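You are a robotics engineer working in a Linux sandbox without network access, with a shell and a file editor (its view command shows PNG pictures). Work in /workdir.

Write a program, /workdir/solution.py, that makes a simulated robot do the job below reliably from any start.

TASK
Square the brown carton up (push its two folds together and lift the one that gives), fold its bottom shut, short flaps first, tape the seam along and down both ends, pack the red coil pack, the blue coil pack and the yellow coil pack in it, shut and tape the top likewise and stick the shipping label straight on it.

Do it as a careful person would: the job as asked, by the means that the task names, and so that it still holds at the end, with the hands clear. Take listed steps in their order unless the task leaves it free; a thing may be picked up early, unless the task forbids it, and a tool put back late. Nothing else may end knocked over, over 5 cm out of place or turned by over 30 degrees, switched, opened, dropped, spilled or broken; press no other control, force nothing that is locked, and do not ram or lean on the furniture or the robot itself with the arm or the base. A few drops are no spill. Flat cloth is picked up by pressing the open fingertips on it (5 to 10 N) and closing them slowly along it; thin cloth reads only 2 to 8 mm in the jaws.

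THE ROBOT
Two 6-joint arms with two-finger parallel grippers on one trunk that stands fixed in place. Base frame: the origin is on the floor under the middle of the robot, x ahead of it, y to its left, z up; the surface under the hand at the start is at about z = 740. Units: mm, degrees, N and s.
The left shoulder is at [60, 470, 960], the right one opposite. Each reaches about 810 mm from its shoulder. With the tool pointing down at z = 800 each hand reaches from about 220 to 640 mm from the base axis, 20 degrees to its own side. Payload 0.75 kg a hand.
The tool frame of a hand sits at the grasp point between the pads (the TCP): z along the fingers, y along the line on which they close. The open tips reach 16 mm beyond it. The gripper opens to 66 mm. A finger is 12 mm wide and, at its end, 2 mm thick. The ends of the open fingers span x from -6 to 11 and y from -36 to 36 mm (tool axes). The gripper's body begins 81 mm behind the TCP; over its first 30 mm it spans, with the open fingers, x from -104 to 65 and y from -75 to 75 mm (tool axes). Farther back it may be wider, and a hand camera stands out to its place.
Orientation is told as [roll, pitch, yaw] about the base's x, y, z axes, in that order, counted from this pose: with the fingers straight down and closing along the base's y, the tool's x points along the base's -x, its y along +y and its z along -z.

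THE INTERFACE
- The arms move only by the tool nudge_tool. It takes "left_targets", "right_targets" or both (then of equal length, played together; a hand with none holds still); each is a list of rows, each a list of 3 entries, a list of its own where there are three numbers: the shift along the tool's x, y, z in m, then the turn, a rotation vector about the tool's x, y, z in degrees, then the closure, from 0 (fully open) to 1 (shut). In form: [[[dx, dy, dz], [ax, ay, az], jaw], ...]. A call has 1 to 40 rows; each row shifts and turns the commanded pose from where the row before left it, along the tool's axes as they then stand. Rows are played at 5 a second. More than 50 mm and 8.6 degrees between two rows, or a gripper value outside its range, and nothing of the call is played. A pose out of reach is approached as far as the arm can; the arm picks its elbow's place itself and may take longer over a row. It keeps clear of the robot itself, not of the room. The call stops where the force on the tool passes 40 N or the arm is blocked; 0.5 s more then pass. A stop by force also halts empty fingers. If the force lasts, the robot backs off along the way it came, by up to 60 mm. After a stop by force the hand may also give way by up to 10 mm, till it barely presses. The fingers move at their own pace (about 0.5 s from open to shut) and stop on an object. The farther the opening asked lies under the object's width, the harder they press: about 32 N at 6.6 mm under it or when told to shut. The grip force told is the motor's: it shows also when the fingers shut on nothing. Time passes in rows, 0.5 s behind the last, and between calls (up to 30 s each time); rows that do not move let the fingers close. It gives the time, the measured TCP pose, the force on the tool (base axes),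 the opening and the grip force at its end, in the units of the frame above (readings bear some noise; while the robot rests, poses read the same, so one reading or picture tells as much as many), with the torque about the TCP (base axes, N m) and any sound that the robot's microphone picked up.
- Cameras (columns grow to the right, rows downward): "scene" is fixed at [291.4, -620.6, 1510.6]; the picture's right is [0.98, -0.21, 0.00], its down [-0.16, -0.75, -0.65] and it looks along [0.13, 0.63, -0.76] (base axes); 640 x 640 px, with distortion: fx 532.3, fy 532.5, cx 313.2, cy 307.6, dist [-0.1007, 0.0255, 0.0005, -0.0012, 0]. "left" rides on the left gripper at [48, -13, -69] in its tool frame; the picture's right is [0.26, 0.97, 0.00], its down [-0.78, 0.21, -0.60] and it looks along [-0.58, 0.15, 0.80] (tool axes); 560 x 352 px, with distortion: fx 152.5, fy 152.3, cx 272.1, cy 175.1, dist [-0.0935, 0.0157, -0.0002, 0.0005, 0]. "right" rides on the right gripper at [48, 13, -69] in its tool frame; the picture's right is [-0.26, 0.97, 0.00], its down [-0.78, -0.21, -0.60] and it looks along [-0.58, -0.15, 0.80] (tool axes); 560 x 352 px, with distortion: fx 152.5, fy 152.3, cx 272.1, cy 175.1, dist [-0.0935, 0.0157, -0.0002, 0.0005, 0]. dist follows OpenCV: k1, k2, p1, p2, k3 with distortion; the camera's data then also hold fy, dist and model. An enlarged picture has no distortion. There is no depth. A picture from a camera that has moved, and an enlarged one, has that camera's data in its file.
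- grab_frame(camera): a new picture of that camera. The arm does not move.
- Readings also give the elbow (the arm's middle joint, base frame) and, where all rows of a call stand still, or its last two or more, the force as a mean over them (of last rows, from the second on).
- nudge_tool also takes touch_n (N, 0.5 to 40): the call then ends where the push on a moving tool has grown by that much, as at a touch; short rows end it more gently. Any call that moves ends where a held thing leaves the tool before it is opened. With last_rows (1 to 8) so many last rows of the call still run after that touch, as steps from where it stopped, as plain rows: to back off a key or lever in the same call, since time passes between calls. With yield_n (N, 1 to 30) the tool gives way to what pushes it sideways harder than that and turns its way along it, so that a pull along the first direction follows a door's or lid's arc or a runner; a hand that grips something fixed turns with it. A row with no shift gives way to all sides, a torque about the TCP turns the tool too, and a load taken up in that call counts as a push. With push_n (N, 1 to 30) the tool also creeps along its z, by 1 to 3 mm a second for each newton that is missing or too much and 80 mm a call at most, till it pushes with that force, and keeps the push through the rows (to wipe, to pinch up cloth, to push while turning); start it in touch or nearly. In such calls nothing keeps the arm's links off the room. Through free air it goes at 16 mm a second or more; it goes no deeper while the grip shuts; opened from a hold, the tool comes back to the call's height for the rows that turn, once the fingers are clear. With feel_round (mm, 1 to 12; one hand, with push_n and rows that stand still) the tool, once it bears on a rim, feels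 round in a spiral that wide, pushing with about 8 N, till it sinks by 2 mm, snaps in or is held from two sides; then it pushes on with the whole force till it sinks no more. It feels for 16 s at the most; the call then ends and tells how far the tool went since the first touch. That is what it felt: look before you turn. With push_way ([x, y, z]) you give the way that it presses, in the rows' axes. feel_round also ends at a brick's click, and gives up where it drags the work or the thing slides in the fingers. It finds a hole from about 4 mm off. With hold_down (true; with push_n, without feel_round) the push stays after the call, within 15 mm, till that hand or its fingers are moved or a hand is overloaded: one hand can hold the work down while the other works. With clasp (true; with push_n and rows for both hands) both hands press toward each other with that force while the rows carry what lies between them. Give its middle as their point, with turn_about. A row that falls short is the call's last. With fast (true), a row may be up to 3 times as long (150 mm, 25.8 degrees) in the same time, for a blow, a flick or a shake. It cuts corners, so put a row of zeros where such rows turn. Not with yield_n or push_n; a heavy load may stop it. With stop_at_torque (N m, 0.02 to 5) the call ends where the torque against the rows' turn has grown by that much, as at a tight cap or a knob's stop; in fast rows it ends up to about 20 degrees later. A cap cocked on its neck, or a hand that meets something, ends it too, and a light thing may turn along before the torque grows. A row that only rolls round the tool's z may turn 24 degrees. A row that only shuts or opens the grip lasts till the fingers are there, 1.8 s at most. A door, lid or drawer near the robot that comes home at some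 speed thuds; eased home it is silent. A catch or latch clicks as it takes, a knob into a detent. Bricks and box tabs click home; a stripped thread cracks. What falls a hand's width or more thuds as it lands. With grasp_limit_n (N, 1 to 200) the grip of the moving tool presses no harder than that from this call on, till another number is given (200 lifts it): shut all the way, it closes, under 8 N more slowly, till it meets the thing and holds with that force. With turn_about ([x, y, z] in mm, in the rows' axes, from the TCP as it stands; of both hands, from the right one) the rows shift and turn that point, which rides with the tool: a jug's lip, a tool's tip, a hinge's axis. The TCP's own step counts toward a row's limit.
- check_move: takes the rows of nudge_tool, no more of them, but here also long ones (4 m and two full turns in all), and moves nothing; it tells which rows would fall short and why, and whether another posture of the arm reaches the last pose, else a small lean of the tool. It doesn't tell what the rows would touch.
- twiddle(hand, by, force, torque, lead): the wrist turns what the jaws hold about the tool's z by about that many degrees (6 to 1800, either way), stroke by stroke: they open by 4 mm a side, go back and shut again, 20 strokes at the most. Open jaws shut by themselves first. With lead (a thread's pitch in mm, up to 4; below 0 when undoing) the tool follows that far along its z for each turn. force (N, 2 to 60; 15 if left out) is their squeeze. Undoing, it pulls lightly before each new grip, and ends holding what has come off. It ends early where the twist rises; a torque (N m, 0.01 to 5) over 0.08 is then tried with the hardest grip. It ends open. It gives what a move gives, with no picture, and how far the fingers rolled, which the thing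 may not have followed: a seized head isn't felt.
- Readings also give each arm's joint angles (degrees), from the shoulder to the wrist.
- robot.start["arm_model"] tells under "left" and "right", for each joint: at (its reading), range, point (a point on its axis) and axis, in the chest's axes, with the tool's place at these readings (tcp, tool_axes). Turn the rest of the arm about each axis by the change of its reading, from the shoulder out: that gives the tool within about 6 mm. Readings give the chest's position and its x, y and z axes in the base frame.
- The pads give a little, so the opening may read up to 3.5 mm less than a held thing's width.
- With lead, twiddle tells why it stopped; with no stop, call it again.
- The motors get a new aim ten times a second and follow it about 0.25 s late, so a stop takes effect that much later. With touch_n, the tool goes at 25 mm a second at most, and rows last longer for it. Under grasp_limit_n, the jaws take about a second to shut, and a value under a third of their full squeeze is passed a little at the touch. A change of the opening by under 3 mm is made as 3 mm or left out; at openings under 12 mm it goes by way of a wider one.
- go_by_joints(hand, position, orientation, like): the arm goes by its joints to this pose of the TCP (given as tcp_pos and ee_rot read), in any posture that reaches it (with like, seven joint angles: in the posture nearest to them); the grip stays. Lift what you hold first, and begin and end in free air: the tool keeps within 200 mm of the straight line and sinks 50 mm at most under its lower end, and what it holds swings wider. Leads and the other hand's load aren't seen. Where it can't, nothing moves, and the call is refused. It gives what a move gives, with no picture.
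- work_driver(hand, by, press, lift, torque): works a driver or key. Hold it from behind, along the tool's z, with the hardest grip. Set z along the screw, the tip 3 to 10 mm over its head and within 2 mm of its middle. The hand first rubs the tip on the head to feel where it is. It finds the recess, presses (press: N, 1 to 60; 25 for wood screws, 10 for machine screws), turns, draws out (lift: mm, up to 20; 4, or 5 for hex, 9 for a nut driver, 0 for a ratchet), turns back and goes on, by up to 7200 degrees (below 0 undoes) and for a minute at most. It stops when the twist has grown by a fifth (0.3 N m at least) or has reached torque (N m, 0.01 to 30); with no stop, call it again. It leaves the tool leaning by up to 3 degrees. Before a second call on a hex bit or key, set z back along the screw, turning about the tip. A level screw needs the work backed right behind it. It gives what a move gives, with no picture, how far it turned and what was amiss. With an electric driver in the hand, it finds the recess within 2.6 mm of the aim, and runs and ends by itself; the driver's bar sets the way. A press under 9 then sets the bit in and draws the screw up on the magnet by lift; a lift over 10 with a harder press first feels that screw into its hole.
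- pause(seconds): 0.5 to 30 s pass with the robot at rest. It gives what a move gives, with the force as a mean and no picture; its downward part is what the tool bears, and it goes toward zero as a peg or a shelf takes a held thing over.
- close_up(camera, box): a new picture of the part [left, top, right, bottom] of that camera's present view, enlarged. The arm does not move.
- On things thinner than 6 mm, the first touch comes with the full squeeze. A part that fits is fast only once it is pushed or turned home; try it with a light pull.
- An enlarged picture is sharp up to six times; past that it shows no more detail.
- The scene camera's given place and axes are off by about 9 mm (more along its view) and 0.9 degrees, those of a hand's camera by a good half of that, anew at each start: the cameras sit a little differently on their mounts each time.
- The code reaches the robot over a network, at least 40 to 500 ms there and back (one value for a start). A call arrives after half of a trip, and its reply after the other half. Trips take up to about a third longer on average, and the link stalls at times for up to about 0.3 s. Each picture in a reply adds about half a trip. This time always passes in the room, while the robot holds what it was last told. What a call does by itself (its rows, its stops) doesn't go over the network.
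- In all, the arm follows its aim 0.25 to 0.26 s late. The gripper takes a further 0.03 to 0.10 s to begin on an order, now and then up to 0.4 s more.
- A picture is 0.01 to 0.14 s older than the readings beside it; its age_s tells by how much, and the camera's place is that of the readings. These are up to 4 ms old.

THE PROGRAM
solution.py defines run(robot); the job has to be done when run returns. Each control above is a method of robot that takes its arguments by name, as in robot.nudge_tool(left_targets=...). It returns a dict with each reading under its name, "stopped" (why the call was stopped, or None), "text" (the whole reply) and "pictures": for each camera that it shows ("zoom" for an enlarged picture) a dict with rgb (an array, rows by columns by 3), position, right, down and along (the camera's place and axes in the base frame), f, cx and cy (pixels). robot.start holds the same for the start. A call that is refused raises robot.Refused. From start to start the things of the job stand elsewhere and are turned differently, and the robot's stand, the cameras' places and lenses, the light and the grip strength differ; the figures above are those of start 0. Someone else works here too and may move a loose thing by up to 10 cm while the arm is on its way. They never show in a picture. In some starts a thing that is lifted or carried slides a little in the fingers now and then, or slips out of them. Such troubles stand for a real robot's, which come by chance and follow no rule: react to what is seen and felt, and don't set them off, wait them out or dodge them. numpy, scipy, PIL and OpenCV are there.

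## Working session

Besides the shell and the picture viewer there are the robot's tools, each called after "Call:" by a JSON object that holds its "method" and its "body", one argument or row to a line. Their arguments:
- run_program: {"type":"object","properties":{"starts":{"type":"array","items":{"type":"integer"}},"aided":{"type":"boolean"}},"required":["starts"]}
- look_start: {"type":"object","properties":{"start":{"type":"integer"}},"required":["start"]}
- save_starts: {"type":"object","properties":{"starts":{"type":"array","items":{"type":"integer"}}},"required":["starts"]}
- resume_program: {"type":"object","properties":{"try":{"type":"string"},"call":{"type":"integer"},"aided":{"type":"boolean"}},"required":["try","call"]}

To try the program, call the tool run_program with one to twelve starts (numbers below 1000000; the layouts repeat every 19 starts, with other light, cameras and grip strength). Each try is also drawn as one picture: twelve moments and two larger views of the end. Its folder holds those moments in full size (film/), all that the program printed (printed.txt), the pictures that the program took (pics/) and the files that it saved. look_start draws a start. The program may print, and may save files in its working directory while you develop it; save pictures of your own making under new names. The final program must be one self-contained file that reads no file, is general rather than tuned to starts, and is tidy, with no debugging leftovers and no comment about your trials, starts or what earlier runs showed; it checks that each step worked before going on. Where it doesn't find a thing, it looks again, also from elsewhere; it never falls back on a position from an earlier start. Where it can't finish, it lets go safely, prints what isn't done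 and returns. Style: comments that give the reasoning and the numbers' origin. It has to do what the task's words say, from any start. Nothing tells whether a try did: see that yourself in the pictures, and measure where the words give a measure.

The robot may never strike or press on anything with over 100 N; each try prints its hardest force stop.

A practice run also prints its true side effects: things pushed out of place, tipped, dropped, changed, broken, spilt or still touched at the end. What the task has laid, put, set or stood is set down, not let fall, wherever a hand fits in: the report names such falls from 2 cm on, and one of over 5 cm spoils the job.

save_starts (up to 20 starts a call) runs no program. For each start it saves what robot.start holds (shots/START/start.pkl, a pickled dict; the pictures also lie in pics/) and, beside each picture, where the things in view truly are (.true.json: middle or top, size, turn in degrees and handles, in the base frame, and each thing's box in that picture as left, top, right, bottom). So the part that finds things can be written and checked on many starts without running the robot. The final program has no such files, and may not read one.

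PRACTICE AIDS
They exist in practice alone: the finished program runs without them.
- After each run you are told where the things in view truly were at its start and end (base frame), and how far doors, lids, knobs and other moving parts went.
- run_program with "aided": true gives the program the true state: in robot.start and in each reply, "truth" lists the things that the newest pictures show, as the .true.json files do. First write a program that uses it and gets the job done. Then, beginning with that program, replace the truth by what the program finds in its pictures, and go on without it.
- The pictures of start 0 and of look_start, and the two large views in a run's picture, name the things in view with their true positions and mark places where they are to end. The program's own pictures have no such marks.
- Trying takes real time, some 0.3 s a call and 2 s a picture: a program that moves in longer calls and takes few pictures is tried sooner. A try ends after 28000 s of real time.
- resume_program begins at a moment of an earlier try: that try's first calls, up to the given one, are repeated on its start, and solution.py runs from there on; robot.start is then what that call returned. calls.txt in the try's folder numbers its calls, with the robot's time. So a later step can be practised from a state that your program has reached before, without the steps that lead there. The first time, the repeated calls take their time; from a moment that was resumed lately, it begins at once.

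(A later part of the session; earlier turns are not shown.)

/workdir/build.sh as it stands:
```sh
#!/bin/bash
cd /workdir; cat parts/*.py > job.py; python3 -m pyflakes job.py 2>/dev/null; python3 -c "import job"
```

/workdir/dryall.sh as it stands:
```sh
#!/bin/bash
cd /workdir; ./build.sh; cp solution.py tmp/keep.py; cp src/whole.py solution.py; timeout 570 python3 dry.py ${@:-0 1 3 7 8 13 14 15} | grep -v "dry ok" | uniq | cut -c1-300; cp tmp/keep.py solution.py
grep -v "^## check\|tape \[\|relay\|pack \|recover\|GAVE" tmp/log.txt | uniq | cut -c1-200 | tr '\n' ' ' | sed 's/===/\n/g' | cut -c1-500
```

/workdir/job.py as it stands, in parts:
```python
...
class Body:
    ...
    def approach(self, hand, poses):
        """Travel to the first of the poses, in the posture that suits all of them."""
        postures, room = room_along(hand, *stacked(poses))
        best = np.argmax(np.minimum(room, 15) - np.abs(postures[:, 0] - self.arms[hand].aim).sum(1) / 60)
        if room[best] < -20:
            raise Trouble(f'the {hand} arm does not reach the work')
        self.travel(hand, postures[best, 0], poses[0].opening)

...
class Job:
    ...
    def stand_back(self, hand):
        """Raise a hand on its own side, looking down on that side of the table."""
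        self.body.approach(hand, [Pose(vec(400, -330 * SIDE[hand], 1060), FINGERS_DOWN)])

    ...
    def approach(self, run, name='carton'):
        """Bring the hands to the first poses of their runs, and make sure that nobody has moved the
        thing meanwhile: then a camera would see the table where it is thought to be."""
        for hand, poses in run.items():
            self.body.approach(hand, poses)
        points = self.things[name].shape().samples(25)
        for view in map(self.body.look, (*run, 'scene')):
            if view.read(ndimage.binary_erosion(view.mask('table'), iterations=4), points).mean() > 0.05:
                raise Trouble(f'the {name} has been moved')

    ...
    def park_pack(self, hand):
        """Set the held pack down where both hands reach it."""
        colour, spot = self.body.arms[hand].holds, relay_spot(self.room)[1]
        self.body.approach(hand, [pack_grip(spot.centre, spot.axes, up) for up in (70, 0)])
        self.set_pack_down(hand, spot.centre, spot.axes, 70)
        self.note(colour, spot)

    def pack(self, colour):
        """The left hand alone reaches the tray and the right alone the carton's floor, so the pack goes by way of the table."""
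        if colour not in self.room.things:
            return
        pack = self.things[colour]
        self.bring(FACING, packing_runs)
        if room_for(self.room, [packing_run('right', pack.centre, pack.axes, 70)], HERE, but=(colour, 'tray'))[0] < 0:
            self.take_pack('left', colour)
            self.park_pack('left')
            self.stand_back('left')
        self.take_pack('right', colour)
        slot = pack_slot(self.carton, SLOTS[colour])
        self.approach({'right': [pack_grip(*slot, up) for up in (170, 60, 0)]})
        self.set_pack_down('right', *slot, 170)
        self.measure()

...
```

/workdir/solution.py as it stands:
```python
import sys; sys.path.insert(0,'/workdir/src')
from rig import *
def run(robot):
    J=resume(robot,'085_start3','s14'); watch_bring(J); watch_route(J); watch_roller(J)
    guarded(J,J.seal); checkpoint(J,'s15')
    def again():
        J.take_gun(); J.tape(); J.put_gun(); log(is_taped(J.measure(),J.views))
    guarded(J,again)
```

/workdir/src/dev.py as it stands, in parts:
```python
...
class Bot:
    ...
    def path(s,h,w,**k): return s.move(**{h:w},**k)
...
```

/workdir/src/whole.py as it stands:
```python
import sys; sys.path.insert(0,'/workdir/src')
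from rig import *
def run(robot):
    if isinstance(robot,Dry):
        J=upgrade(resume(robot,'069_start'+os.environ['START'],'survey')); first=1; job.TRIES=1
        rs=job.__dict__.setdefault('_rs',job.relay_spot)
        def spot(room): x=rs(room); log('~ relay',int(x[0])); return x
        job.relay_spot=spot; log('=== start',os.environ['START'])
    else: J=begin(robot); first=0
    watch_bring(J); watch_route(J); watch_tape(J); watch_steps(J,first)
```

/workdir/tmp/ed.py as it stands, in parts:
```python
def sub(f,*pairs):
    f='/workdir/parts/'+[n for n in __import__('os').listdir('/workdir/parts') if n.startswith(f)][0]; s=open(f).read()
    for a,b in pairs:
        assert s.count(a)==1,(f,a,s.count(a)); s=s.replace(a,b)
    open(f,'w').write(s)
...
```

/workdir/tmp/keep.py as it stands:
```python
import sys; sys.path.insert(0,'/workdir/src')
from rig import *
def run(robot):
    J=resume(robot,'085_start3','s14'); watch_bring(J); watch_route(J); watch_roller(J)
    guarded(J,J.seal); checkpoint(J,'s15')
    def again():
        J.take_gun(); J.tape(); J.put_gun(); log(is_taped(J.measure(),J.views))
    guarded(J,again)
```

```bash
cd /workdir && cat src/rig.py
```

```text
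"""dev rig around job.py: logging, truth, checkpoints, dry runs"""
import sys,os,pickle,time,traceback,json,glob; sys.path.insert(0,'/workdir'); sys.path.insert(0,'/workdir/tmp')
import job
from job import *
from show import save,draw,classes
_log=None
def log(*a):
    global _log
    if _log is None: _log=open('log.txt','a')
    print(*a,file=_log,flush=True)
class Spy:
    def __init__(s,robot,n=0):
        s.r=robot; s.n=n; s.T={}; s.start=robot.start; s.Refused=robot.Refused; s.note(robot.start); s.dry=isinstance(robot,Dry)
    def note(s,r):
        s.last=r; s.seen=[]
        for t in r.get('truth') or []: s.T[t['name']]=t; s.seen.append(t['name'])
    def __getattr__(s,name):
        def f(**k):
            s.n+=1; r=getattr(s.r,name)(**k); s.note(r)
            if 'left_ft_force' in r and not s.dry:
                f=[np.linalg.norm(r[h+'_ft_force']) for h in HANDS]
                if max(f)>30: log(f'[{s.n}] force',vec(*f).round(),[x.name+str(x.lineno) for x in traceback.extract_stack() if x.filename.endswith('job.py')][:2])
            if r.get('stopped') or 'out of reach' in r['text']: log(f'[{s.n}] !!',[l[:230] for l in r['text'].split('\n') if l.startswith('stopped') or 'out of reach' in l])
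            odd=[w for l in r['text'].split('\n') if l.startswith('heard:') for w in l[6:].split(',') if w.strip()!='rip']
            if odd: log(f'[{s.n}] heard',odd)
            return r
        return f
class Dry:
    dry=True
    class Refused(Exception): pass
    def __init__(s,start): s.start=start; s.r={k:v for k,v in start.items() if k!='pictures'}; s.r['text']=''; s.rows=0
    def fill(s):
        s.r['stopped']=None
        for h,a in s.body.arms.items():
            c=forward(h,joints_for(h,a.aim,a.errors)); s.r[h+'_tcp_pos']=c.p; s.r[h+'_ee_rot']=Rotation.from_matrix(c.R@FINGERS_DOWN).as_euler('xyz',degrees=True); s.r[h+'_joint angles']=np.insert(joints_for(h,a.aim,a.errors),2,0); s.r[h+'_gripper_width']=max(a.opening,52 if a.holds in COLOURS else 22)
        return dict(s.r)
    def nudge_tool(s,**k):
        for v in k.values():
            if isinstance(v,list):
                assert 0<len(v)<=40
                for d,a,j in v: assert np.linalg.norm(d)<=.05 and np.linalg.norm(a)<=8.6 and 0<=j<=1
                n=len(v)
        s.rows+=n; return s.fill()
    def go_by_joints(s,**k): return s.fill()
    def pause(s,**k): return s.fill()
    def grab_frame(s,camera):
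        p=dict(s.start['pictures'][camera])
        if camera in HANDS:
            a=s.body.arms[camera]; m=s.body.mounts[camera]; R=a.read.R@m.R; p.update(position=a.read.p+a.read.R@m.p,right=R[:,0],down=R[:,1],along=R[:,2])
        return {'pictures':{camera:p},'text':'','stopped':None}
def begin(robot,state=None):
    if state is None: J=Job(Spy(robot))
    else:
        J,n,T=pickle.load(open(state,'rb')); J.body.robot=Spy(robot,n); J.body.robot.T={**T,**J.body.robot.T}
    if isinstance(robot,Dry): robot.body=J.body
    return J
def checkpoint(J,name):
    s=J.body.robot; J.body.robot=None; pickle.dump((J,s.n,s.T),open(f'state_{name}.pkl','wb')); J.body.robot=s; log('## checkpoint',name,'call',s.n,'t',s.last.get('time'))
def pack_views(views): return [(v.camera,cv2.imencode('.png',v.rgb)[1],v.mount,v.joints,v.lens,v.distortion) for v in views]
def unpack_views(P,casts,errors):
    return [View(c,dict(rgb=cv2.imdecode(im,1),f=K[0,0],fy=K[1,1],cx=K[0,2],cy=K[1,2],dist=d),m,q,casts[c]).place(errors) for c,im,m,q,K,d in P]
def err(a): return a.pose.p+a.pose.R@FINGERTIP-a.goal.p-a.goal.R@FINGERTIP
def gauge(c,T):
    """truth frame -> the program's frame, from the flat carton"""
    t=T['brown carton']; return (c.centre-75*c.along)*vec(1,1,0),vec(*t['centre'][:2],0),c.yaw-t['yaw']
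def true_of(G,t,dyaw=0,key='centre'): return G[0]+about(2,G[2])@(vec(*t[key])-G[1]),t.get('yaw',0)+G[2]+dyaw
def versus(G,thing,t,dyaw=0):
    if thing is None: return 'NONE'
    if t is None: return f'({thing.x:.0f},{thing.y:.0f},{thing.yaw:.0f})'
    p,a=true_of(G,t,dyaw); return str(vec(thing.x-p[0],thing.y-p[1],wrapped(thing.yaw-a,180)))
def truecarton(J):
    """truth in the program's frame: centre, yaw, wall, hinge angles"""
    s=J.body.robot
    if s.dry or not s.T: return ''
    T={n[13:]:s.T[n] for n in s.seen if n.startswith('brown carton')}; G=J.G
    ang=' '.join(''.join(w[0] for w in k.split()[:2]).replace('fb','Fb').replace('ft','Ft')+str(round(t['now'])) for k,t in sorted(T.items(),key=lambda a:a[0].split()[1:2]) if 'now' in t and k not in('back wall','right wall'))
    if 'left wall' in T and 'right wall' in T:
        l,r=(true_of(G,T[k])[0] for k in('left wall','right wall')); return f"true {(l+r)/2} {bearing(r-l):.1f} {ang}"
    return 'true ? '+ang
def cs(c): return f"({c.x:.1f},{c.y:.1f}) {c.yaw:.1f} w{c.wall:.0f} f{vec(*c.flaps).round().astype(int)}"
def watch(J):
    """log each measurement"""
    def wrap(c,views,room,span=0):
        f,share=_fc(c,views,room,span); J.body.robot.views=views
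        log(f'[{J.body.robot.n}] seen',cs(f),f'{share:.2f}','d',(f.centre-c.centre)[:2].round(),truecarton(J))
        pickle.dump(dict(views=pack_views(views),casts=J.body.casts,errors=J.body.errors,expected=c,found=f,room=room,T={n:J.body.robot.T[n] for n in J.body.robot.seen}),open(f'm{J.body.robot.n:03d}.pkl','wb'))
        return f,share
    job.find_carton=wrap
    if J.body.robot.dry:
        job.Body.feel_down=lambda b,p:{h:np.zeros(3) for h in p}
        job.find_carton=lambda c,v,r,span=0:(c,1); job.find=lambda t,*a:t
_fc=job.find_carton

def resume(robot,run,name):
    import re
    J=begin(robot,f'/workdir/runs/{run}/state_{name}.pkl')
    if not hasattr(J,'G'): J.G=gauge(J.carton,J.body.robot.T)
    for k in SOUGHT:
        t=J.things[k]; J.things[k]=SOUGHT[k].thing.moved(t.x,t.y,t.yaw)
    watch(J); watch_find(J); return upgrade(J)
def guarded(J,f):
    try: f()
    except Trouble as e:
        log('TROUBLE',e,[l.strip().split(', ',1)[1] for l in traceback.format_exc().split('\n') if 'job.py' in l])
        if J.body.robot.dry: raise
def feel(J,tag='',hands=HANDS,truth=True):
    s=J.body.robot; F={h:vec(*s.last.get(h+'_ft_force',(0,0,0))).round().astype(int) for h in hands}
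    if truth and not s.dry: s.grab_frame(camera='scene')
    log(f'[{s.n}]',tag,*[f'{h[0]} F{F[h]} off{J.body.arms[h].offset.round().astype(int)} w{J.body.arms[h].width:.1f}' for h in hands],truecarton(J) if truth else '')
def trueroller(J,R):
    """true roller (way, across, up), lean, and the carton's shift"""
    s=J.body.robot; s.grab_frame(camera='scene'); g=s.T['red tape gun']; c=true_of(J.G,g)[0]; h=J.G[0]+about(2,J.G[2])@(vec(*g['handles'][0])-J.G[1])
    A=J.body.right.pose.R@R.held(0).R; A=Rotation.align_vectors([unit(c-h),A[:,2]],[unit(vec(93,18,0)),Z],weights=[100,1])[0].as_matrix()
    r=(c+A@ROLLER-R.carton.point(0,0,TOP))@R.axes; t=s.T['brown carton']; m=true_of(J.G,t)[0]+R.carton.across*77
    return f"true {r.round().astype(int)} lean {math.degrees(math.atan2(A[:,0]@R.axes[:,0],-A[2,0])):.0f} carton {((m-R.carton.centre)@R.axes).round().astype(int)}"
def watch_roller(J,truth=True):
    go=job.Roller.go
    def wrap(R,way,up,lean,push=(0,0),twist=0,trim=0,**k):
        h=go(R,way,up,lean,push,twist,trim,**k); s=J.body.robot
        if s.dry: return ['rip','snap']
        F=vec(*s.last['right_ft_force'])@R.axes
        log(f'[{s.n}] {way:.0f} {up:.0f} {lean} F{push} lack{R.lack.round().astype(int)} tw{R.twist:.1f} b{R.bias.round().astype(int)} f{F.round().astype(int)}',trueroller(J,R) if truth else '',' '.join(h)); return h
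    job.Roller.go=wrap
    def held(v):
        x=(72,0) if J.body.robot.dry else _fh(v); log('hold',x); return x
    job.find_held_gun=held
_fh=job.find_held_gun
def viewof(J,path):
    p=json.load(open(path[:-4]+'.json')); p['rgb']=cv2.imread(path)[...,::-1].copy(); return J.body.view(path[:-4].split('_')[-1],p)
def state(run,name): return pickle.load(open(f'/workdir/runs/{run}/state_{name}.pkl','rb'))[0]
def watch_find(J):
    def wrap(thing,views,masks,span,turn):
        f=_f(thing,views,masks,span,turn); s=J.body.robot
        name={gun_masks:'red tape gun',label_masks:'shipping label',tray_masks:'grey pack tray'}.get(masks) or getattr(masks,'keywords',{}).get('colour','label')+' coil pack'
        if masks.__class__ is partial and 'colour' not in masks.keywords: name='shipping label'
        log(f'[{s.n}] find',name,span,None if f is None else f'({f.x:.0f},{f.y:.0f},{f.yaw:.0f})',versus(J.G,f,s.T.get(name),0 if 'gun' in name else 90) if f is not None and name in s.seen else ''); return f
    if not J.body.robot.dry: job.find=wrap
_f=job.find
def watch_steps(J,first=0,last=99):
    """the whole job with a checkpoint before each step"""
    steps=J.steps(); rec=job.__dict__.setdefault('_rec',job.Job.recover)
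    def recover(s):
        e=sys.exc_info(); log(f'[{s.body.robot.n}] recover'); rec(s)
    job.Job.recover=recover
    for i,(what,step) in enumerate(steps):
        if not first<=i<=last: continue
        def logged():
            try: step()
            except Trouble as e:
                log(f'[{J.body.robot.n}] TROUBLE {what}:',e,[l.strip().split(', ')[2][3:]+l.strip().split(', ')[1][5:] for l in traceback.format_exc().split('\n') if 'job.py' in l]); raise
        if not J.attempt(what,logged):
            log('GAVE UP',what); J.give_up(); return False
        if i==0:
            if J.body.robot.T: J.G=gauge(J.carton,J.body.robot.T)
            watch(J); watch_find(J)
        checkpoint(J,f's{i+1}')
    return True
def upgrade(J):
    for a in J.body.arms.values(): a.__dict__.setdefault('holds',None)
    for k,v in dict(gun_home=None,views=[],or_else=[],handle_width=21.7,hold=(72,0)).items(): J.__dict__.setdefault(k,v)
    return J
def watch_tape(J):
    """one line for each pass"""
    go,fin=job.__dict__.setdefault('_ro',(job.Roller.go,job.Roller.finish))
    def wrap(R,way,up,lean,push=(0,0),*a,**k):
        h=go(R,way,up,lean,push,*a,**k)
        if J.body.robot.dry: return ['rip','snap']
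        R.__dict__.setdefault('tr',[]).append(f"{way:.0f},{up:.0f}"+(f"F{push[0]}" if push[0] and not push[1] else '')+':'+''.join(x[0] for x in h)+(f"!{R.lack.round().astype(int)}" if abs(R.lack).max()>9 else '')); return h
    def finish(R):
        try: fin(R)
        finally: log(f'[{J.body.robot.n}] tape',vec(*R.hold).round(),R.bias.round(),' '.join(x for x in getattr(R,'tr',[]) if x[-1]!=':'))
    job.Roller.go=wrap; job.Roller.finish=finish
    if J.body.robot.dry:
        job.find_held_gun=lambda v: (72,0); job.is_taped=lambda c,v: c.flaps==SHUT
def start_of(robot):
    p=robot.start['left_tcp_pos']
    return os.environ.get('START')
def watch_route(J):
    fr=job.__dict__.setdefault('_fr',job.find_route)
    def wrap(hand,start,goal,balls,distance,sway=2):
        try: return fr(hand,start,goal,balls,distance,sway)
        except Trouble:
            pts,r=arm_balls(hand,np.stack([start,goal]),balls); room=J.room
            for q,p in zip((start,goal),pts):
                d={n:s.distance(p)-r for n,s in {**room.things,'fixed':room.fixed}.items()}; d['table']=p[:,2]-TABLE-r; d['all']=distance(p)-r
                log('  route',hand,q.round(),{n:(int(v.min()),int(v.argmin())) for n,v in d.items() if v.min()<25},len(balls))
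            s=J.body.robot; J.body.robot=None; pickle.dump((J,hand,start,goal,balls,sway),open(f'route_{os.environ.get("START","")}.pkl','wb')); J.body.robot=s
            raise
    job.find_route=wrap
def watch_bring(J):
    _bring=job.__dict__.setdefault('_b',job.Job.bring)
    def bring(s,yaws,runs,cargo=(),avoid=Boxes()):
        c0=s.carton; c=_bring(s,yaws,runs,cargo,avoid); log('~',getattr(runs,'__name__','')[:4],f'{c.x:.0f},{c.y:.0f},{c.yaw:.0f}' if c is not c0 else '',int(min(room_for(s.room,runs(c),HERE,cargo),room_for_carton(s.room,c,HERE,avoid))[0])); return c
    job.Job.bring=bring
def carry_on(robot,run,i,last=99):
    J=resume(robot,run,f's{i}'); watch_bring(J); watch_route(J); watch_tape(J); watch_steps(J,i,last); return J
def spy_moves(J,truth=False):
    mv=job.Body.move
    def move(b,paths,**k):
        try: mv(b,paths,**k)
        finally: feel(J,str(traceback.extract_stack()[-2].lineno),hands=list(paths),truth=truth)
    job.Body.move=move
def flat_truth(J):
    s=J.body.robot; s.grab_frame(camera='scene'); t=s.T['brown carton']; p,a=true_of(J.G,t)
    return p+heading(a)*75,a
```

```bash
cd /workdir && cat tmp/ed.py && python3 - <<'E'
import sys; sys.path.insert(0,'tmp')
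from ed import *
sub('80',('''        for hand, poses in run.items():
            self.body.approach(hand, poses)
        points''','''        for hand in set(HANDS) - set(run):
            self.stand_back(hand)
        for hand, poses in run.items():
            self.body.approach(hand, poses)
        points'''),('''            self.park_pack('left')
            self.stand_back('left')
''','''            self.park_pack('left')
'''))
E
./dryall.sh
```

```text
def sub(f,*pairs):
    f='/workdir/parts/'+[n for n in __import__('os').listdir('/workdir/parts') if n.startswith(f)][0]; s=open(f).read()
    for a,b in pairs:
        assert s.count(a)==1,(f,a,s.count(a)); s=s.replace(a,b)
    open(f,'w').write(s)
def cut(f,a,b,new):
    f='/workdir/parts/'+[n for n in __import__('os').listdir('/workdir/parts') if n.startswith(f)][0]; s=open(f).read()
    assert s.count(a)==1,(f,a,s.count(a)); i=s.index(a); j=s.index(b,i+1) if b else len(s); open(f,'w').write(s[:i]+new+s[j:])

 start 0 ~ fold  11 ~ tapi 362,-184,-35 11 ~ <lam 345,-163,-85 22 ~ fold  12 ~ tapi 374,-229,-45 10 ~ labe 341,-75,-80 11 
 start 1 ~ fold  13 ~ tapi 372,-204,-40 8 ~ <lam 373,-171,-80 21 ~ fold  12 ~ tapi 400,-200,-40 16 ~ labe 376,-62,-80 22 
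 start 3 ~ fold  12 ~ tapi 363,-173,-35 7 ~ <lam 379,-184,-80 19 ~ fold  11 ~ tapi 388,-186,-40 10 ~ labe 393,-140,-80 22 
 start 7 ~ fold  12 ~ tapi 363,-173,-35 8 ~ <lam 379,-184,-80 19 ~ fold 440,-110,-90 15 ~ fold  15 ~ tapi 407,-167,-35 13 ~ labe 386,-146,-50 21 
 start 8 ~ fold  13 ~ tapi 372,-204,-40 8 ~ <lam 372,-128,-80 22 ~ fold 417,-92,-90 19 ~ fold  19 ~ tapi 394,-203,-40 16 ~ labe 377,-104,-80 22 
 start 13 ~ fold  11 ~ tapi 364,-189,-35 11 ~ <lam 346,-167,-85 21 ~ fold  13 ~ tapi 392,-144,-35 4 ~ labe 374,-119,-50 18 
 start 14 ~ fold  8 ~ tapi 398,-196,-40 4 ~ <lam 404,-193,-80 16 ~ fold 403,-161,-90 11 ~ fold  11 ~ tapi 426,-190,-40 14 ~ labe  15 
 start 15 ~ fold  10 ~ tapi 362,-184,-35 11 ~ <lam 345,-163,-85 22 ~ fold  13 ~ tapi 376,-226,-45 9 ~ labe 353,-98,-80 21 
```

```bash
cd /workdir && cat parts/30_shapes.py parts/40_seeing.py
```

```text
# -------------------------------------------------------------------------------- the things

# The carton's measures: hinge to hinge 220 x 150, board 4 thick and outside the hinges. The long
# flaps hinge 50.5 from the middle, the short ones a board's thickness nearer; all are 76 long.
LENGTH, WIDTH, BOARD, FLAP = 220.0, 150.0, 4.0, 76.0
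LONG_HINGE, SHORT_HINGE = 50.5, 46.5
END = LENGTH / 2 + BOARD                       # from the middle to an end wall's outer face
TOP = LONG_HINGE + BOARD / 2                   # ... and to the outer face of shut flaps
# Heights of the middle: lying on a long wall, standing on open flaps, standing on shut ones.
LYING, ON_FLAPS, UPRIGHT = TABLE + WIDTH / 2 + BOARD, TABLE + LONG_HINGE + FLAP, TABLE + TOP
SPREAD, SHUT = (0, 0, 0, 0), (90, 90, 90, 90)


@dataclass
class Carton:
    """The carton: `along` points from its left end to its right one, `across` away from the robot.

    `flaps` are the angles, inward from their walls' planes, of the left, right, near and far flap on
    top; `other_flaps` those underneath. A lying carton is the standing one tipped toward the robot.
    `wall` is the angle between the lower long wall and the end walls: 2 when flat, 90 when square.
    """
    x: float
    y: float
    yaw: float
    lying: bool = True
    wall: float = 90
    flaps: tuple = SPREAD
    other_flaps: tuple = SPREAD

    @property
    def centre(self):
        if self.lying:
            return vec(self.x, self.y, TABLE + BOARD + WIDTH / 2 * sin(self.wall))
        return vec(self.x, self.y, UPRIGHT if self.other_flaps == SHUT else ON_FLAPS)

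    @property
    def along(self):
        return heading(self.yaw)

    @property
    def across(self):
        return heading(self.yaw + 90)

    def point(self, along, across, up):
        return self.centre + self.along * along + self.across * across + Z * up

    def moved(self, x, y, yaw):
        return replace(self, x=x, y=y, yaw=yaw)

    def bulk(self):
        return self.shape()

    def shape(self):
        slant = heading(self.wall)
        walls = ((-X * LENGTH / 2, slant, leftward(slant), WIDTH, SHORT_HINGE),
                 (X * LENGTH / 2, slant, -leftward(slant), WIDTH, SHORT_HINGE),
                 (-slant * WIDTH / 2, X, -Y, LENGTH, LONG_HINGE),
                 (slant * WIDTH / 2, X, Y, LENGTH, LONG_HINGE))
        boxes = []
        for (inner, run, out, length, hinge), upper, lower in zip(walls, self.flaps, self.other_flaps):
            middle = inner + out * BOARD / 2
            boxes.append((middle, columns(run, out, Z), (length + BOARD * sin(self.wall), BOARD, 2 * hinge)))
            for end, angle in ((Z, upper), (-Z, lower)):
                way, face = end * cos(angle) - out * sin(angle), out * cos(angle) + end * sin(angle)
                boxes.append((middle + end * hinge + way * FLAP / 2, columns(run, face, way), (length - 4, BOARD, FLAP)))
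        return Boxes(boxes).placed(self.centre, about(2, self.yaw) @ about(0, 90 * self.lying))


def block(x, y, z, size):
    return Boxes([(vec(x, y, z), np.eye(3), size)])


def disc(x, y, z, radius, thickness):
    """Eight boxes turned about z make a 16-sided disc."""
    size = (2 * radius * 0.99, 2 * radius * 0.197, thickness)
    return Boxes((vec(x, y, z), about(2, 22.5 * i), size) for i in range(8))


@dataclass
class Thing:
    """A rigid thing on the table: `form` is the part that it is known by, `body` all that must not
    be hit, and `z` the height of its own origin."""
    form: Boxes
    body: Boxes
    z: float
    x: float = 0
    y: float = 0
    yaw: float = 0

    @property
    def centre(self):
        return vec(self.x, self.y, self.z)

    @property
    def axes(self):
        return about(2, self.yaw)

    def moved(self, x, y, yaw):
        return replace(self, x=x, y=y, yaw=yaw)

    def shape(self):
        return self.form.placed(self.centre, self.axes)

    def bulk(self):
        return self.body.placed(self.centre, self.axes)


# The tape gun in its own axes: x from the handle to the nose, y toward the blade, z along the roll's axis.
GUN_HANDLE = block(-86.5, -17, 0, (128, 19, 31))
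GUN_HUB = disc(36.5, 9.5, 25.5, 37.7, 2)
GUN_ROLL = disc(36.5, 9.5, 1, 55, 50)
ROLLER, ROLLER_RADIUS = vec(137.6, -46, 0), 14
GUN_WEIGHT, GUN_BALANCE = 4.5, vec(25, 5, 0)
GUN = Thing(GUN_HANDLE + GUN_HUB,
            GUN_HANDLE + GUN_ROLL + block(115, -30, 0, (75, 62, 56)) + block(20, -15, -27, (130, 70, 4)), TABLE + 29)

# The gun is taken 76 mm behind its middle. Its weight swings it down between the pads; it is let swing
# to 72 degrees, where it lies nearly in line with the hand and the jaws bear the roller's push best.
GUN_HOLD, GUN_SWING = vec(-76, -18, -4), 72


def gun_in_hand(swing, along=0, twist=0):
    """The gun's pose in tool axes. It swings and twists about the fingertips."""
    R = columns(vec(cos(swing), 0, sin(swing)), -Y, vec(sin(swing), 0, -cos(swing))) @ about(2, twist)
    return Pose(vec(2, 0, 12) - R @ (GUN_HOLD + X * along), R)


# Packs, tray and label have their x along a pack's or the label's length. The label overhangs its feeder by 30.
COLOURS = ('red', 'blue', 'yellow')
PACK_SIZE, STICKER_SIZE, PACK_WEIGHT = (104, 54, 44), (88, 46, 0.6), 1.5
PACK = Thing(block(0, 0, 22, STICKER_SIZE), block(0, 0, 0, PACK_SIZE), TABLE + 26)
TRAY = Thing(*[block(0, 0, 0, (150, 270, 14))] * 2, TABLE + 7)
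LABEL_LENGTH, LABEL_WIDTH = 114, 76
LABEL_SHEET = block(0, 0, 0, (LABEL_LENGTH, LABEL_WIDTH, 0.6))
LABEL = Thing(LABEL_SHEET, LABEL_SHEET + block(32, 0, -38, (122, 120, 74)), TABLE + 75)
PLATFORM = block(-110, 0, 417, (600, 1600, 832))

# ------------------------------------------------------------------------------------ seeing

# Colours as ranges of ln(red / green) and ln(blue / green), which light and shade leave alone.
# A camera's cast is taken out by bringing the table to TABLE_HUE.
TABLE_HUE = vec(-0.49, -0.12)
HUES = {'table': ((-0.80, -0.27), (-0.30, 0.06)), 'card': ((0.07, 0.38), (-0.62, -0.20)),
        'red': ((0.58, 3.0), (-0.55, 0.35)), 'blue': ((-1.6, -0.12), (0.16, 1.5)),
        'yellow': ((-0.05, 0.30), (-3.0, -0.66)), 'orange': ((0.27, 0.75), (-3.0, -0.56)),
        'grey': ((-0.14, 0.14), (-0.17, 0.14))}
RIM_HUES = {'red': (1, -0.1), 'blue': (-0.7, 0.7), 'yellow': (0.1, -1)}
# Brightness, with the table's as 1. The black robot takes on the hue of what is near it, so the dark is
# left out; white paper is told from the grey tray by being bright, though less so in a hand's shadow.
DARK, BRIGHT = 0.42, (1.3, 0.85)

# What is wrong with the robot's own figures: twelve errors of each arm (see true_pose), then shift and
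# turn of each camera. The spreads follow the robot's description; the wrists carry most of its 2 to 6 degrees.
ARM_ERRORS = {'left': slice(0, 12), 'right': slice(12, 24)}
CAMERA_ERRORS = {'left': slice(24, 30), 'right': slice(30, 36), 'scene': slice(36, 42)}
ERROR_SPREAD = vec(*[0.3, 0.3, 0.3, 3, 3, 3, 4, 4, 4, 0.4, 0.4, 0.4] * 2, *[6, 6, 6, 0.5, 0.5, 0.5] * 2,
                   12, 12, 12, 0.9, 0.9, 0.9)


def hues_of(rgb):
    logs = np.log(cv2.GaussianBlur(rgb.astype(np.float32), (0, 0), 0.8) + 3)
    return logs[..., [0, 2]] - logs[..., 1:2]


def colour_cast(rgb):
    """How far this camera shows the green table from TABLE_HUE."""
    hues = hues_of(rgb)
    green = (hues[..., 0] < -0.25) & (np.abs(hues[..., 1] + 0.14) < 0.24) & (rgb[..., 1] > 45)
    return np.median(hues[green], 0) - TABLE_HUE if green.sum() > 500 else np.zeros(2)


def camera_pose(picture):
    u, _, vt = np.linalg.svd(columns(*(vec(*picture[k]) for k in ('right', 'down', 'along'))))
    return Pose(vec(*picture['position']), u @ vt)


class View:
    """A picture and the camera that took it. `mount` is the camera's pose on the tool, whose arm's
    joints read `joints`; the scene camera has none and is mounted in the room."""

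    def __init__(self, camera, picture, mount, joints, cast):
        self.camera, self.mount, self.joints = camera, mount, joints
        self.rgb = picture['rgb']
        self.hues = hues_of(self.rgb) - cast
        self.lit = np.ones(self.rgb.shape[:2], bool)
        light = cv2.GaussianBlur(self.rgb.max(2), (0, 0), 0.8)
        table = light[self.mask('table')]
        self.light = light / (np.median(table) if len(table) > 500 else 90)
        self.lit = self.light > DARK
        self.lens = vec([picture['f'], 0, picture['cx']], [0, picture.get('fy', picture['f']), picture['cy']], [0, 0, 1])
        self.distortion = vec(*picture.get('dist', [0] * 5))
        self.tool = self.origin = self.axes = None

    def place(self, errors):
        self.tool = Pose(np.zeros(3), np.eye(3))
        if self.joints is not None:
            self.tool = true_pose(self.camera, self.joints, errors[ARM_ERRORS[self.camera]])
        error = errors[CAMERA_ERRORS[self.camera]]
        self.origin = self.tool.p + self.tool.R @ (self.mount.p + error[:3])
        self.axes = self.tool.R @ turned(error[3:]) @ self.mount.R
        return self

    def mask(self, *colours):
        found = np.zeros_like(self.lit)
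        for colour in colours:
            low, high = np.transpose(HUES[colour])
            found |= ((self.hues > low) & (self.hues < high)).all(2)
        return found & self.lit

    def pixels(self, points):
        """Where points show; those behind the camera or far off its axis land outside the picture."""
        local = (points - self.origin) @ self.axes
        xy = local[..., :2] / np.maximum(local[..., 2:], 1e-3)
        r2 = (xy * xy).sum(-1, keepdims=True)
        k1, k2 = self.distortion[:2]
        return np.where(r2 < 9, xy * (1 + r2 * (k1 + r2 * k2)) * self.lens.diagonal()[:2] + self.lens[:2, 2], -9)

    def read(self, image, points):
        """The values of `image` where the points show, 0 outside the picture."""
        u, v = np.moveaxis(np.rint(self.pixels(points)).astype(int), -1, 0)
        return np.pad(image, 1)[np.clip(v + 1, 0, image.shape[0] + 1), np.clip(u + 1, 0, image.shape[1] + 1)]

    def sights(self, pixels):
        """Lines of sight through pixels, in the camera's axes."""
        xy = cv2.undistortPointsIter(pixels.reshape(-1, 1, 2), self.lens, self.distortion, None, None,
                                     (cv2.TERM_CRITERIA_COUNT, 30, 0)) if pixels.size else pixels
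        return unit(np.concatenate([xy.reshape(pixels.shape), np.ones(pixels.shape[:-1] + (1,))], -1))

    def papers(self, z, area):
        """A mask for each patch of white paper, print and all, that would have about this area at height z."""
        pale = (np.abs(self.hues) < 0.28).all(2)
        for white in (pale & (self.light > least) for least in BRIGHT):
            for contour in cv2.findContours(np.uint8(white), cv2.RETR_CCOMP, cv2.CHAIN_APPROX_NONE)[0]:
                if len(contour) > 30 and cv2.contourArea(contour, oriented=True) < 0:
                    sights = self.sights(contour[:, 0].astype(float)) @ self.axes.T
                    border = np.float32(sights[:, :2] * (z - self.origin[2]) / np.minimum(sights[:, 2:], -1e-3))
                    hull = cv2.contourArea(cv2.convexHull(border))
                    if 0.3 < hull / area < 1.4 and cv2.contourArea(border) > 0.6 * hull:
                        yield cv2.drawContours(np.zeros(white.shape, np.uint8), [contour], 0, 1, cv2.FILLED) > 0

    def outline(self, inside, outside, near, margin, trusted=None):
        """The border between two masks, within `margin` of the shape `near`, where trusted(origin, rays)."""
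        inside = cv2.morphologyEx(inside.astype(np.uint8), cv2.MORPH_OPEN, np.ones((3, 3)))
        contours = cv2.findContours(inside, cv2.RETR_LIST, cv2.CHAIN_APPROX_NONE)[0]
        points = np.concatenate([np.zeros((0, 2), int), *(c[:, 0] for c in contours)])
        smooth = cv2.GaussianBlur(inside.astype(np.float32), (0, 0), 1.8)
        outward = unit(1e-9 - columns(*(g[points[:, 1], points[:, 0]] for g in np.gradient(smooth)[::-1])))
        steps = np.arange(-2.5, 4.01, 0.5)
        probes = np.moveaxis(points[:, None] + outward[:, None] * steps[:, None], -1, 0)[::-1]
        keep = (ndimage.map_coordinates(inside, probes[..., 1], order=0) > 0) \
            & (ndimage.map_coordinates(outside.astype(np.uint8), probes[..., -1], order=0) > 0)
        points, outward, probes = points[keep].astype(float), outward[keep], probes[:, keep]
        # Summing the inner colour's share across the border places it to a fraction of a pixel.
        colours = columns(*(ndimage.map_coordinates(self.rgb[..., c].astype(float), probes, order=1) for c in range(3)))
        contrast = colours[:, :1] - colours[:, -1:]
        share = np.clip(((colours - colours[:, -1:]) * contrast).sum(2) / ((contrast ** 2).sum(2) + 1), 0, 1)
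        points += outward * (steps[0] - 0.25 + 0.5 * share.sum(1, keepdims=True))
        sights = self.sights(np.stack([points, points + outward]))
        rays = sights[0] @ self.axes.T
        close = np.flatnonzero((np.abs(near.miss(self.origin, rays)) < margin) & (trusted(self.origin, rays) if trusted else True))
        pixel = np.linalg.norm(near.centres.mean(0) - self.origin) / self.lens[0, 0]
        return Outline(self, sights[:, close[::len(close) // 250 + 1]], math.hypot(pixel, 2))


# `sights` holds a line through each border point and one a pixel farther out; `noise` is in mm.
Outline = namedtuple('Outline', 'view sights noise')
Fit = namedtuple('Fit', 'values doubt support')


def misses(shape, outlines, which=0):
    origins = np.concatenate([np.broadcast_to(o.view.origin, o.sights[0].shape) for o in outlines])
    return shape.miss(origins, np.concatenate([o.sights[which] @ o.view.axes.T for o in outlines]))


def fit_outlines(shapes_for, guess, spread, groups, reach):
    """The values for which the shapes' outlines lie on the ones seen.

    shapes_for(values) gives one shape for each group of outlines. Border points count only within a
    band that narrows from `reach` to 3 mm, and only if their outer side faces away from the shape.
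    Returns the values, their standard deviations and the number of border points that agree.
    """
    def residuals(values, which=0):
        return np.concatenate([misses(s, g, which) for s, g in zip(shapes_for(values), groups)])

    guess, spread = vec(*guess), vec(*spread)
    noise = np.concatenate([np.full(o.sights.shape[1], o.noise) for group in groups for o in group])
    values = guess.copy()
    for band in np.r_[reach, np.geomspace(reach, 3, 9), 3]:
        r = residuals(values)
        weights = (residuals(values, 1) > r + 0.05) * np.clip(1 - (r / band) ** 2, 0, 1) / np.hypot(noise, band / 2)
        slopes = columns(*((residuals(values + step) - r) / 0.05 * weights for step in np.eye(len(values)) * 0.05))
        normal = slopes.T @ slopes + np.diag(spread ** -2)
        values = values - np.linalg.solve(normal, slopes.T @ (r * weights) + (values - guess) / spread ** 2)
    residuals(values)
    return Fit(values, np.sqrt(np.linalg.inv(normal).diagonal()), int((weights > 0).sum()))


def search(thing, views, scores, span, turn):
    """Move the thing, by up to `span` mm and `turn` degrees, to where it covers the best of the
    views' score pictures. Returns it and the mean score, summed over the views."""
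    points = thing.moved(0, 0, 0).shape().samples(20)
    points = points[::len(points) // 90 + 1]
    size = np.linalg.norm(points[:, :2], axis=1).max()
    step = min(max(span / 8, 4), size / 4)
    while True:
        shifts = np.arange(-span, span + 1, step)
        places = np.array(list(itertools.product(thing.x + shifts, thing.y + shifts, [0])))
        best = []
        for yaw in thing.yaw + np.linspace(-turn, turn, 2 * math.ceil(math.radians(turn) * size / step / 1.5) + 1):
            trial = places[:, None] + points @ about(2, yaw).T
            total = sum(view.read(score, trial).mean(1) for view, score in zip(views, scores))
            best.append((total.max(), *places[total.argmax(), :2], yaw))
        value, *pose = max(best)
        thing = thing.moved(*pose)
        if step <= 4:
            return thing, value
        span, turn, step = 1.5 * step, min(turn, math.degrees(1.5 * step / size)), max(step / 3, 4)


def carton_masks(view):
    """The carton's pixels, and those against which its outline is to be trusted. So for all things."""
    return view.mask('card', 'orange'), view.mask('table')


def gun_masks(view):
    return view.mask('red'), view.mask('table', 'orange', 'card', 'grey')


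def tray_masks(view):
    return view.mask('grey', 'red', 'blue', 'yellow'), view.mask('table')


def label_masks(view, z=LABEL.z):
    paper = np.any([np.zeros_like(view.lit), *view.papers(z, LABEL_LENGTH * LABEL_WIDTH)], 0)
    return paper, ~paper


def pack_masks(view, colour, z=PACK.z + PACK_SIZE[2] / 2):
    """A pack is known by the white sticker on its top and the rim of its own colour round that.
    The rim is thin and the sticker's glare pales it, so only the direction of its hue counts."""
    along = view.hues @ unit(vec(*RIM_HUES[colour]))
    tinted = along > np.maximum(0.8 * np.linalg.norm(view.hues, axis=2), 0.14)
    stickers = [patch for patch in view.papers(z, np.prod(STICKER_SIZE[:2]))
                if tinted[ndimage.binary_dilation(patch, iterations=2) & ~patch].mean() > 0.35]
    inside = np.any([np.zeros_like(tinted), *stickers], 0)
    return inside, view.lit & ~inside


def find(thing, views, masks, span, turn):
    """The thing where the views show it, within `span` mm and `turn` degrees of where it was; else None."""
    masks = [masks(view) for view in views]
    scores = [inside - 1.5 * view.mask('table') for view, (inside, _) in zip(views, masks)]
    thing, score = search(thing, views, scores, span, turn)
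    if score < 0.25:
        return None
    outlines = [view.outline(*pair, thing.shape(), 25) for view, pair in zip(views, masks)]
    fit = fit_outlines(lambda values: [thing.moved(*values).shape()], (thing.x, thing.y, thing.yaw), (15, 15, 10), [outlines], 18)
    return thing.moved(*fit.values) if fit.support > 40 and fit.doubt.max() < 2 else None


def find_carton(carton, views, room, span=0):
    """The carton as the views show it, and the share of its outline that this explains. It is sought within
    `span` mm of where it was expected; each hinge is first tried through its range."""
    def carton_for(values):
        return replace(carton.moved(*values[:3]), wall=max(values[3], 2), flaps=tuple(values[4:]) or carton.flaps)

    def misfit(values):
        return np.minimum(np.abs(misses(carton_for(values).shape(), outlines)), 10).sum() + np.abs(values - guess).sum() / 2

    masks = [carton_masks(view) for view in views]
    if span:
        carton = search(carton, views, [inside - 2.0 * outside for inside, outside in masks], span, span / 3)[0]
    outlines = [view.outline(*pair, carton.shape(), 60, room.on_bare_table) for view, pair in zip(views, masks)]
    count = sum(o.sights.shape[1] for o in outlines)
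    if count < 60:
        return carton, 0
    flaps = () if carton.lying else carton.flaps
    values = guess = vec(carton.x, carton.y, carton.yaw, carton.wall, *flaps)
    for reach in (25, 10):
        for i, angles in enumerate([range(2, 125, 6)] + [range(0, 95, 6)] * len(flaps), 3):
            trials = [values] + [np.r_[values[:i], angle, values[i + 1:]] for angle in angles]
            values = min(trials, key=misfit)
        fit = fit_outlines(lambda v: [carton_for(v).shape()], values, [15, 15, 8, 8] + [8] * len(flaps), [outlines], reach)
        values = fit.values
    return carton_for(values), fit.support / count


def is_taped(carton, views):
    """Whether the flaps are shut, and no spot of the seam or of the ends below it shows as bare board.
    Tape is 0.25 to 0.6 more orange than the board beside it; glare can hide that, but not from all sides."""
    spots = [(along, TOP, Z) for along in range(-100, 101, 20)]
    spots += [(side * END, TOP - down, side * carton.along) for side in (-1, 1) for down in (12, 28)]
    for along, up, normal in spots:
        points = np.array([carton.point(along, across, up) for across in (0, -48, 48)])
        tints = [view.read(view.hues[..., 0] - view.hues[..., 1], points) for view in views
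                 if unit(view.origin - points[0]) @ normal > 0.2]
        if tints and 0.3 < max(tint[0] for tint in tints) and max(tint[0] - tint[1:].max() for tint in tints) < 0.1:
            return False
    return min(carton.flaps[2:]) > 78


def find_held_gun(view):
    """The gun's swing in the right hand and how far it has slid along, as that hand's camera shows; None if it shows no gun."""
    def form_for(values):
        return GUN.form.placed(*gun_in_hand(*values)[:2]).placed(*view.tool[:2])

    def overlap(values):
        covered = form_for(values).miss(view.origin, rays) < 0
        return (covered & red[rows, cols]).sum() / (covered | red[rows, cols]).sum()

    # The hub is dull in the shade, so here all counts as red that is redder than board and tape.
    red = view.lit & (view.hues @ vec(1, 0.8) > 0.11)
    rows, cols = np.multiply(np.nonzero(view.lit[::4, ::4]), 4)
    rays = view.sights(np.c_[cols, rows].astype(float)) @ view.axes.T
    swing = max(range(24, 92, 3), key=lambda swing: overlap([swing]))
    guess = max(itertools.product(range(swing - 6, swing + 7, 2), range(-16, 17, 8)), key=overlap)
    if overlap(guess) < 0.5:
        return None
    outline = view.outline(red, view.lit & ~red, form_for(guess), 12)
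    return tuple(fit_outlines(lambda values: [form_for(values)], (*guess, 0), (4, 5, 3), [[outline]], 8).values[:2])


def calibrate(views, carton):
    """The robot's errors and the flat carton's place that make all views of it agree."""
    def shapes_for(values):
        for view in views:
            view.place(values[3:])
        return [carton.moved(*values[:3]).shape()]

    outlines = [v.outline(v.mask('card'), v.mask('table'), carton.shape(), 60) for v in views]
    fit = fit_outlines(shapes_for, [carton.x, carton.y, carton.yaw, *ERROR_SPREAD * 0], [50, 50, 10, *ERROR_SPREAD],
                       [outlines], 45)
    carton = carton.moved(*fit.values[:3])
    agreement = [np.sum(np.abs(misses(carton.shape(), [o])) < 2) for o in outlines]
    return fit.values[3:], carton, agreement
```

```bash
cd /workdir && cp src/whole.py solution.py
```

```text
(no output)
```

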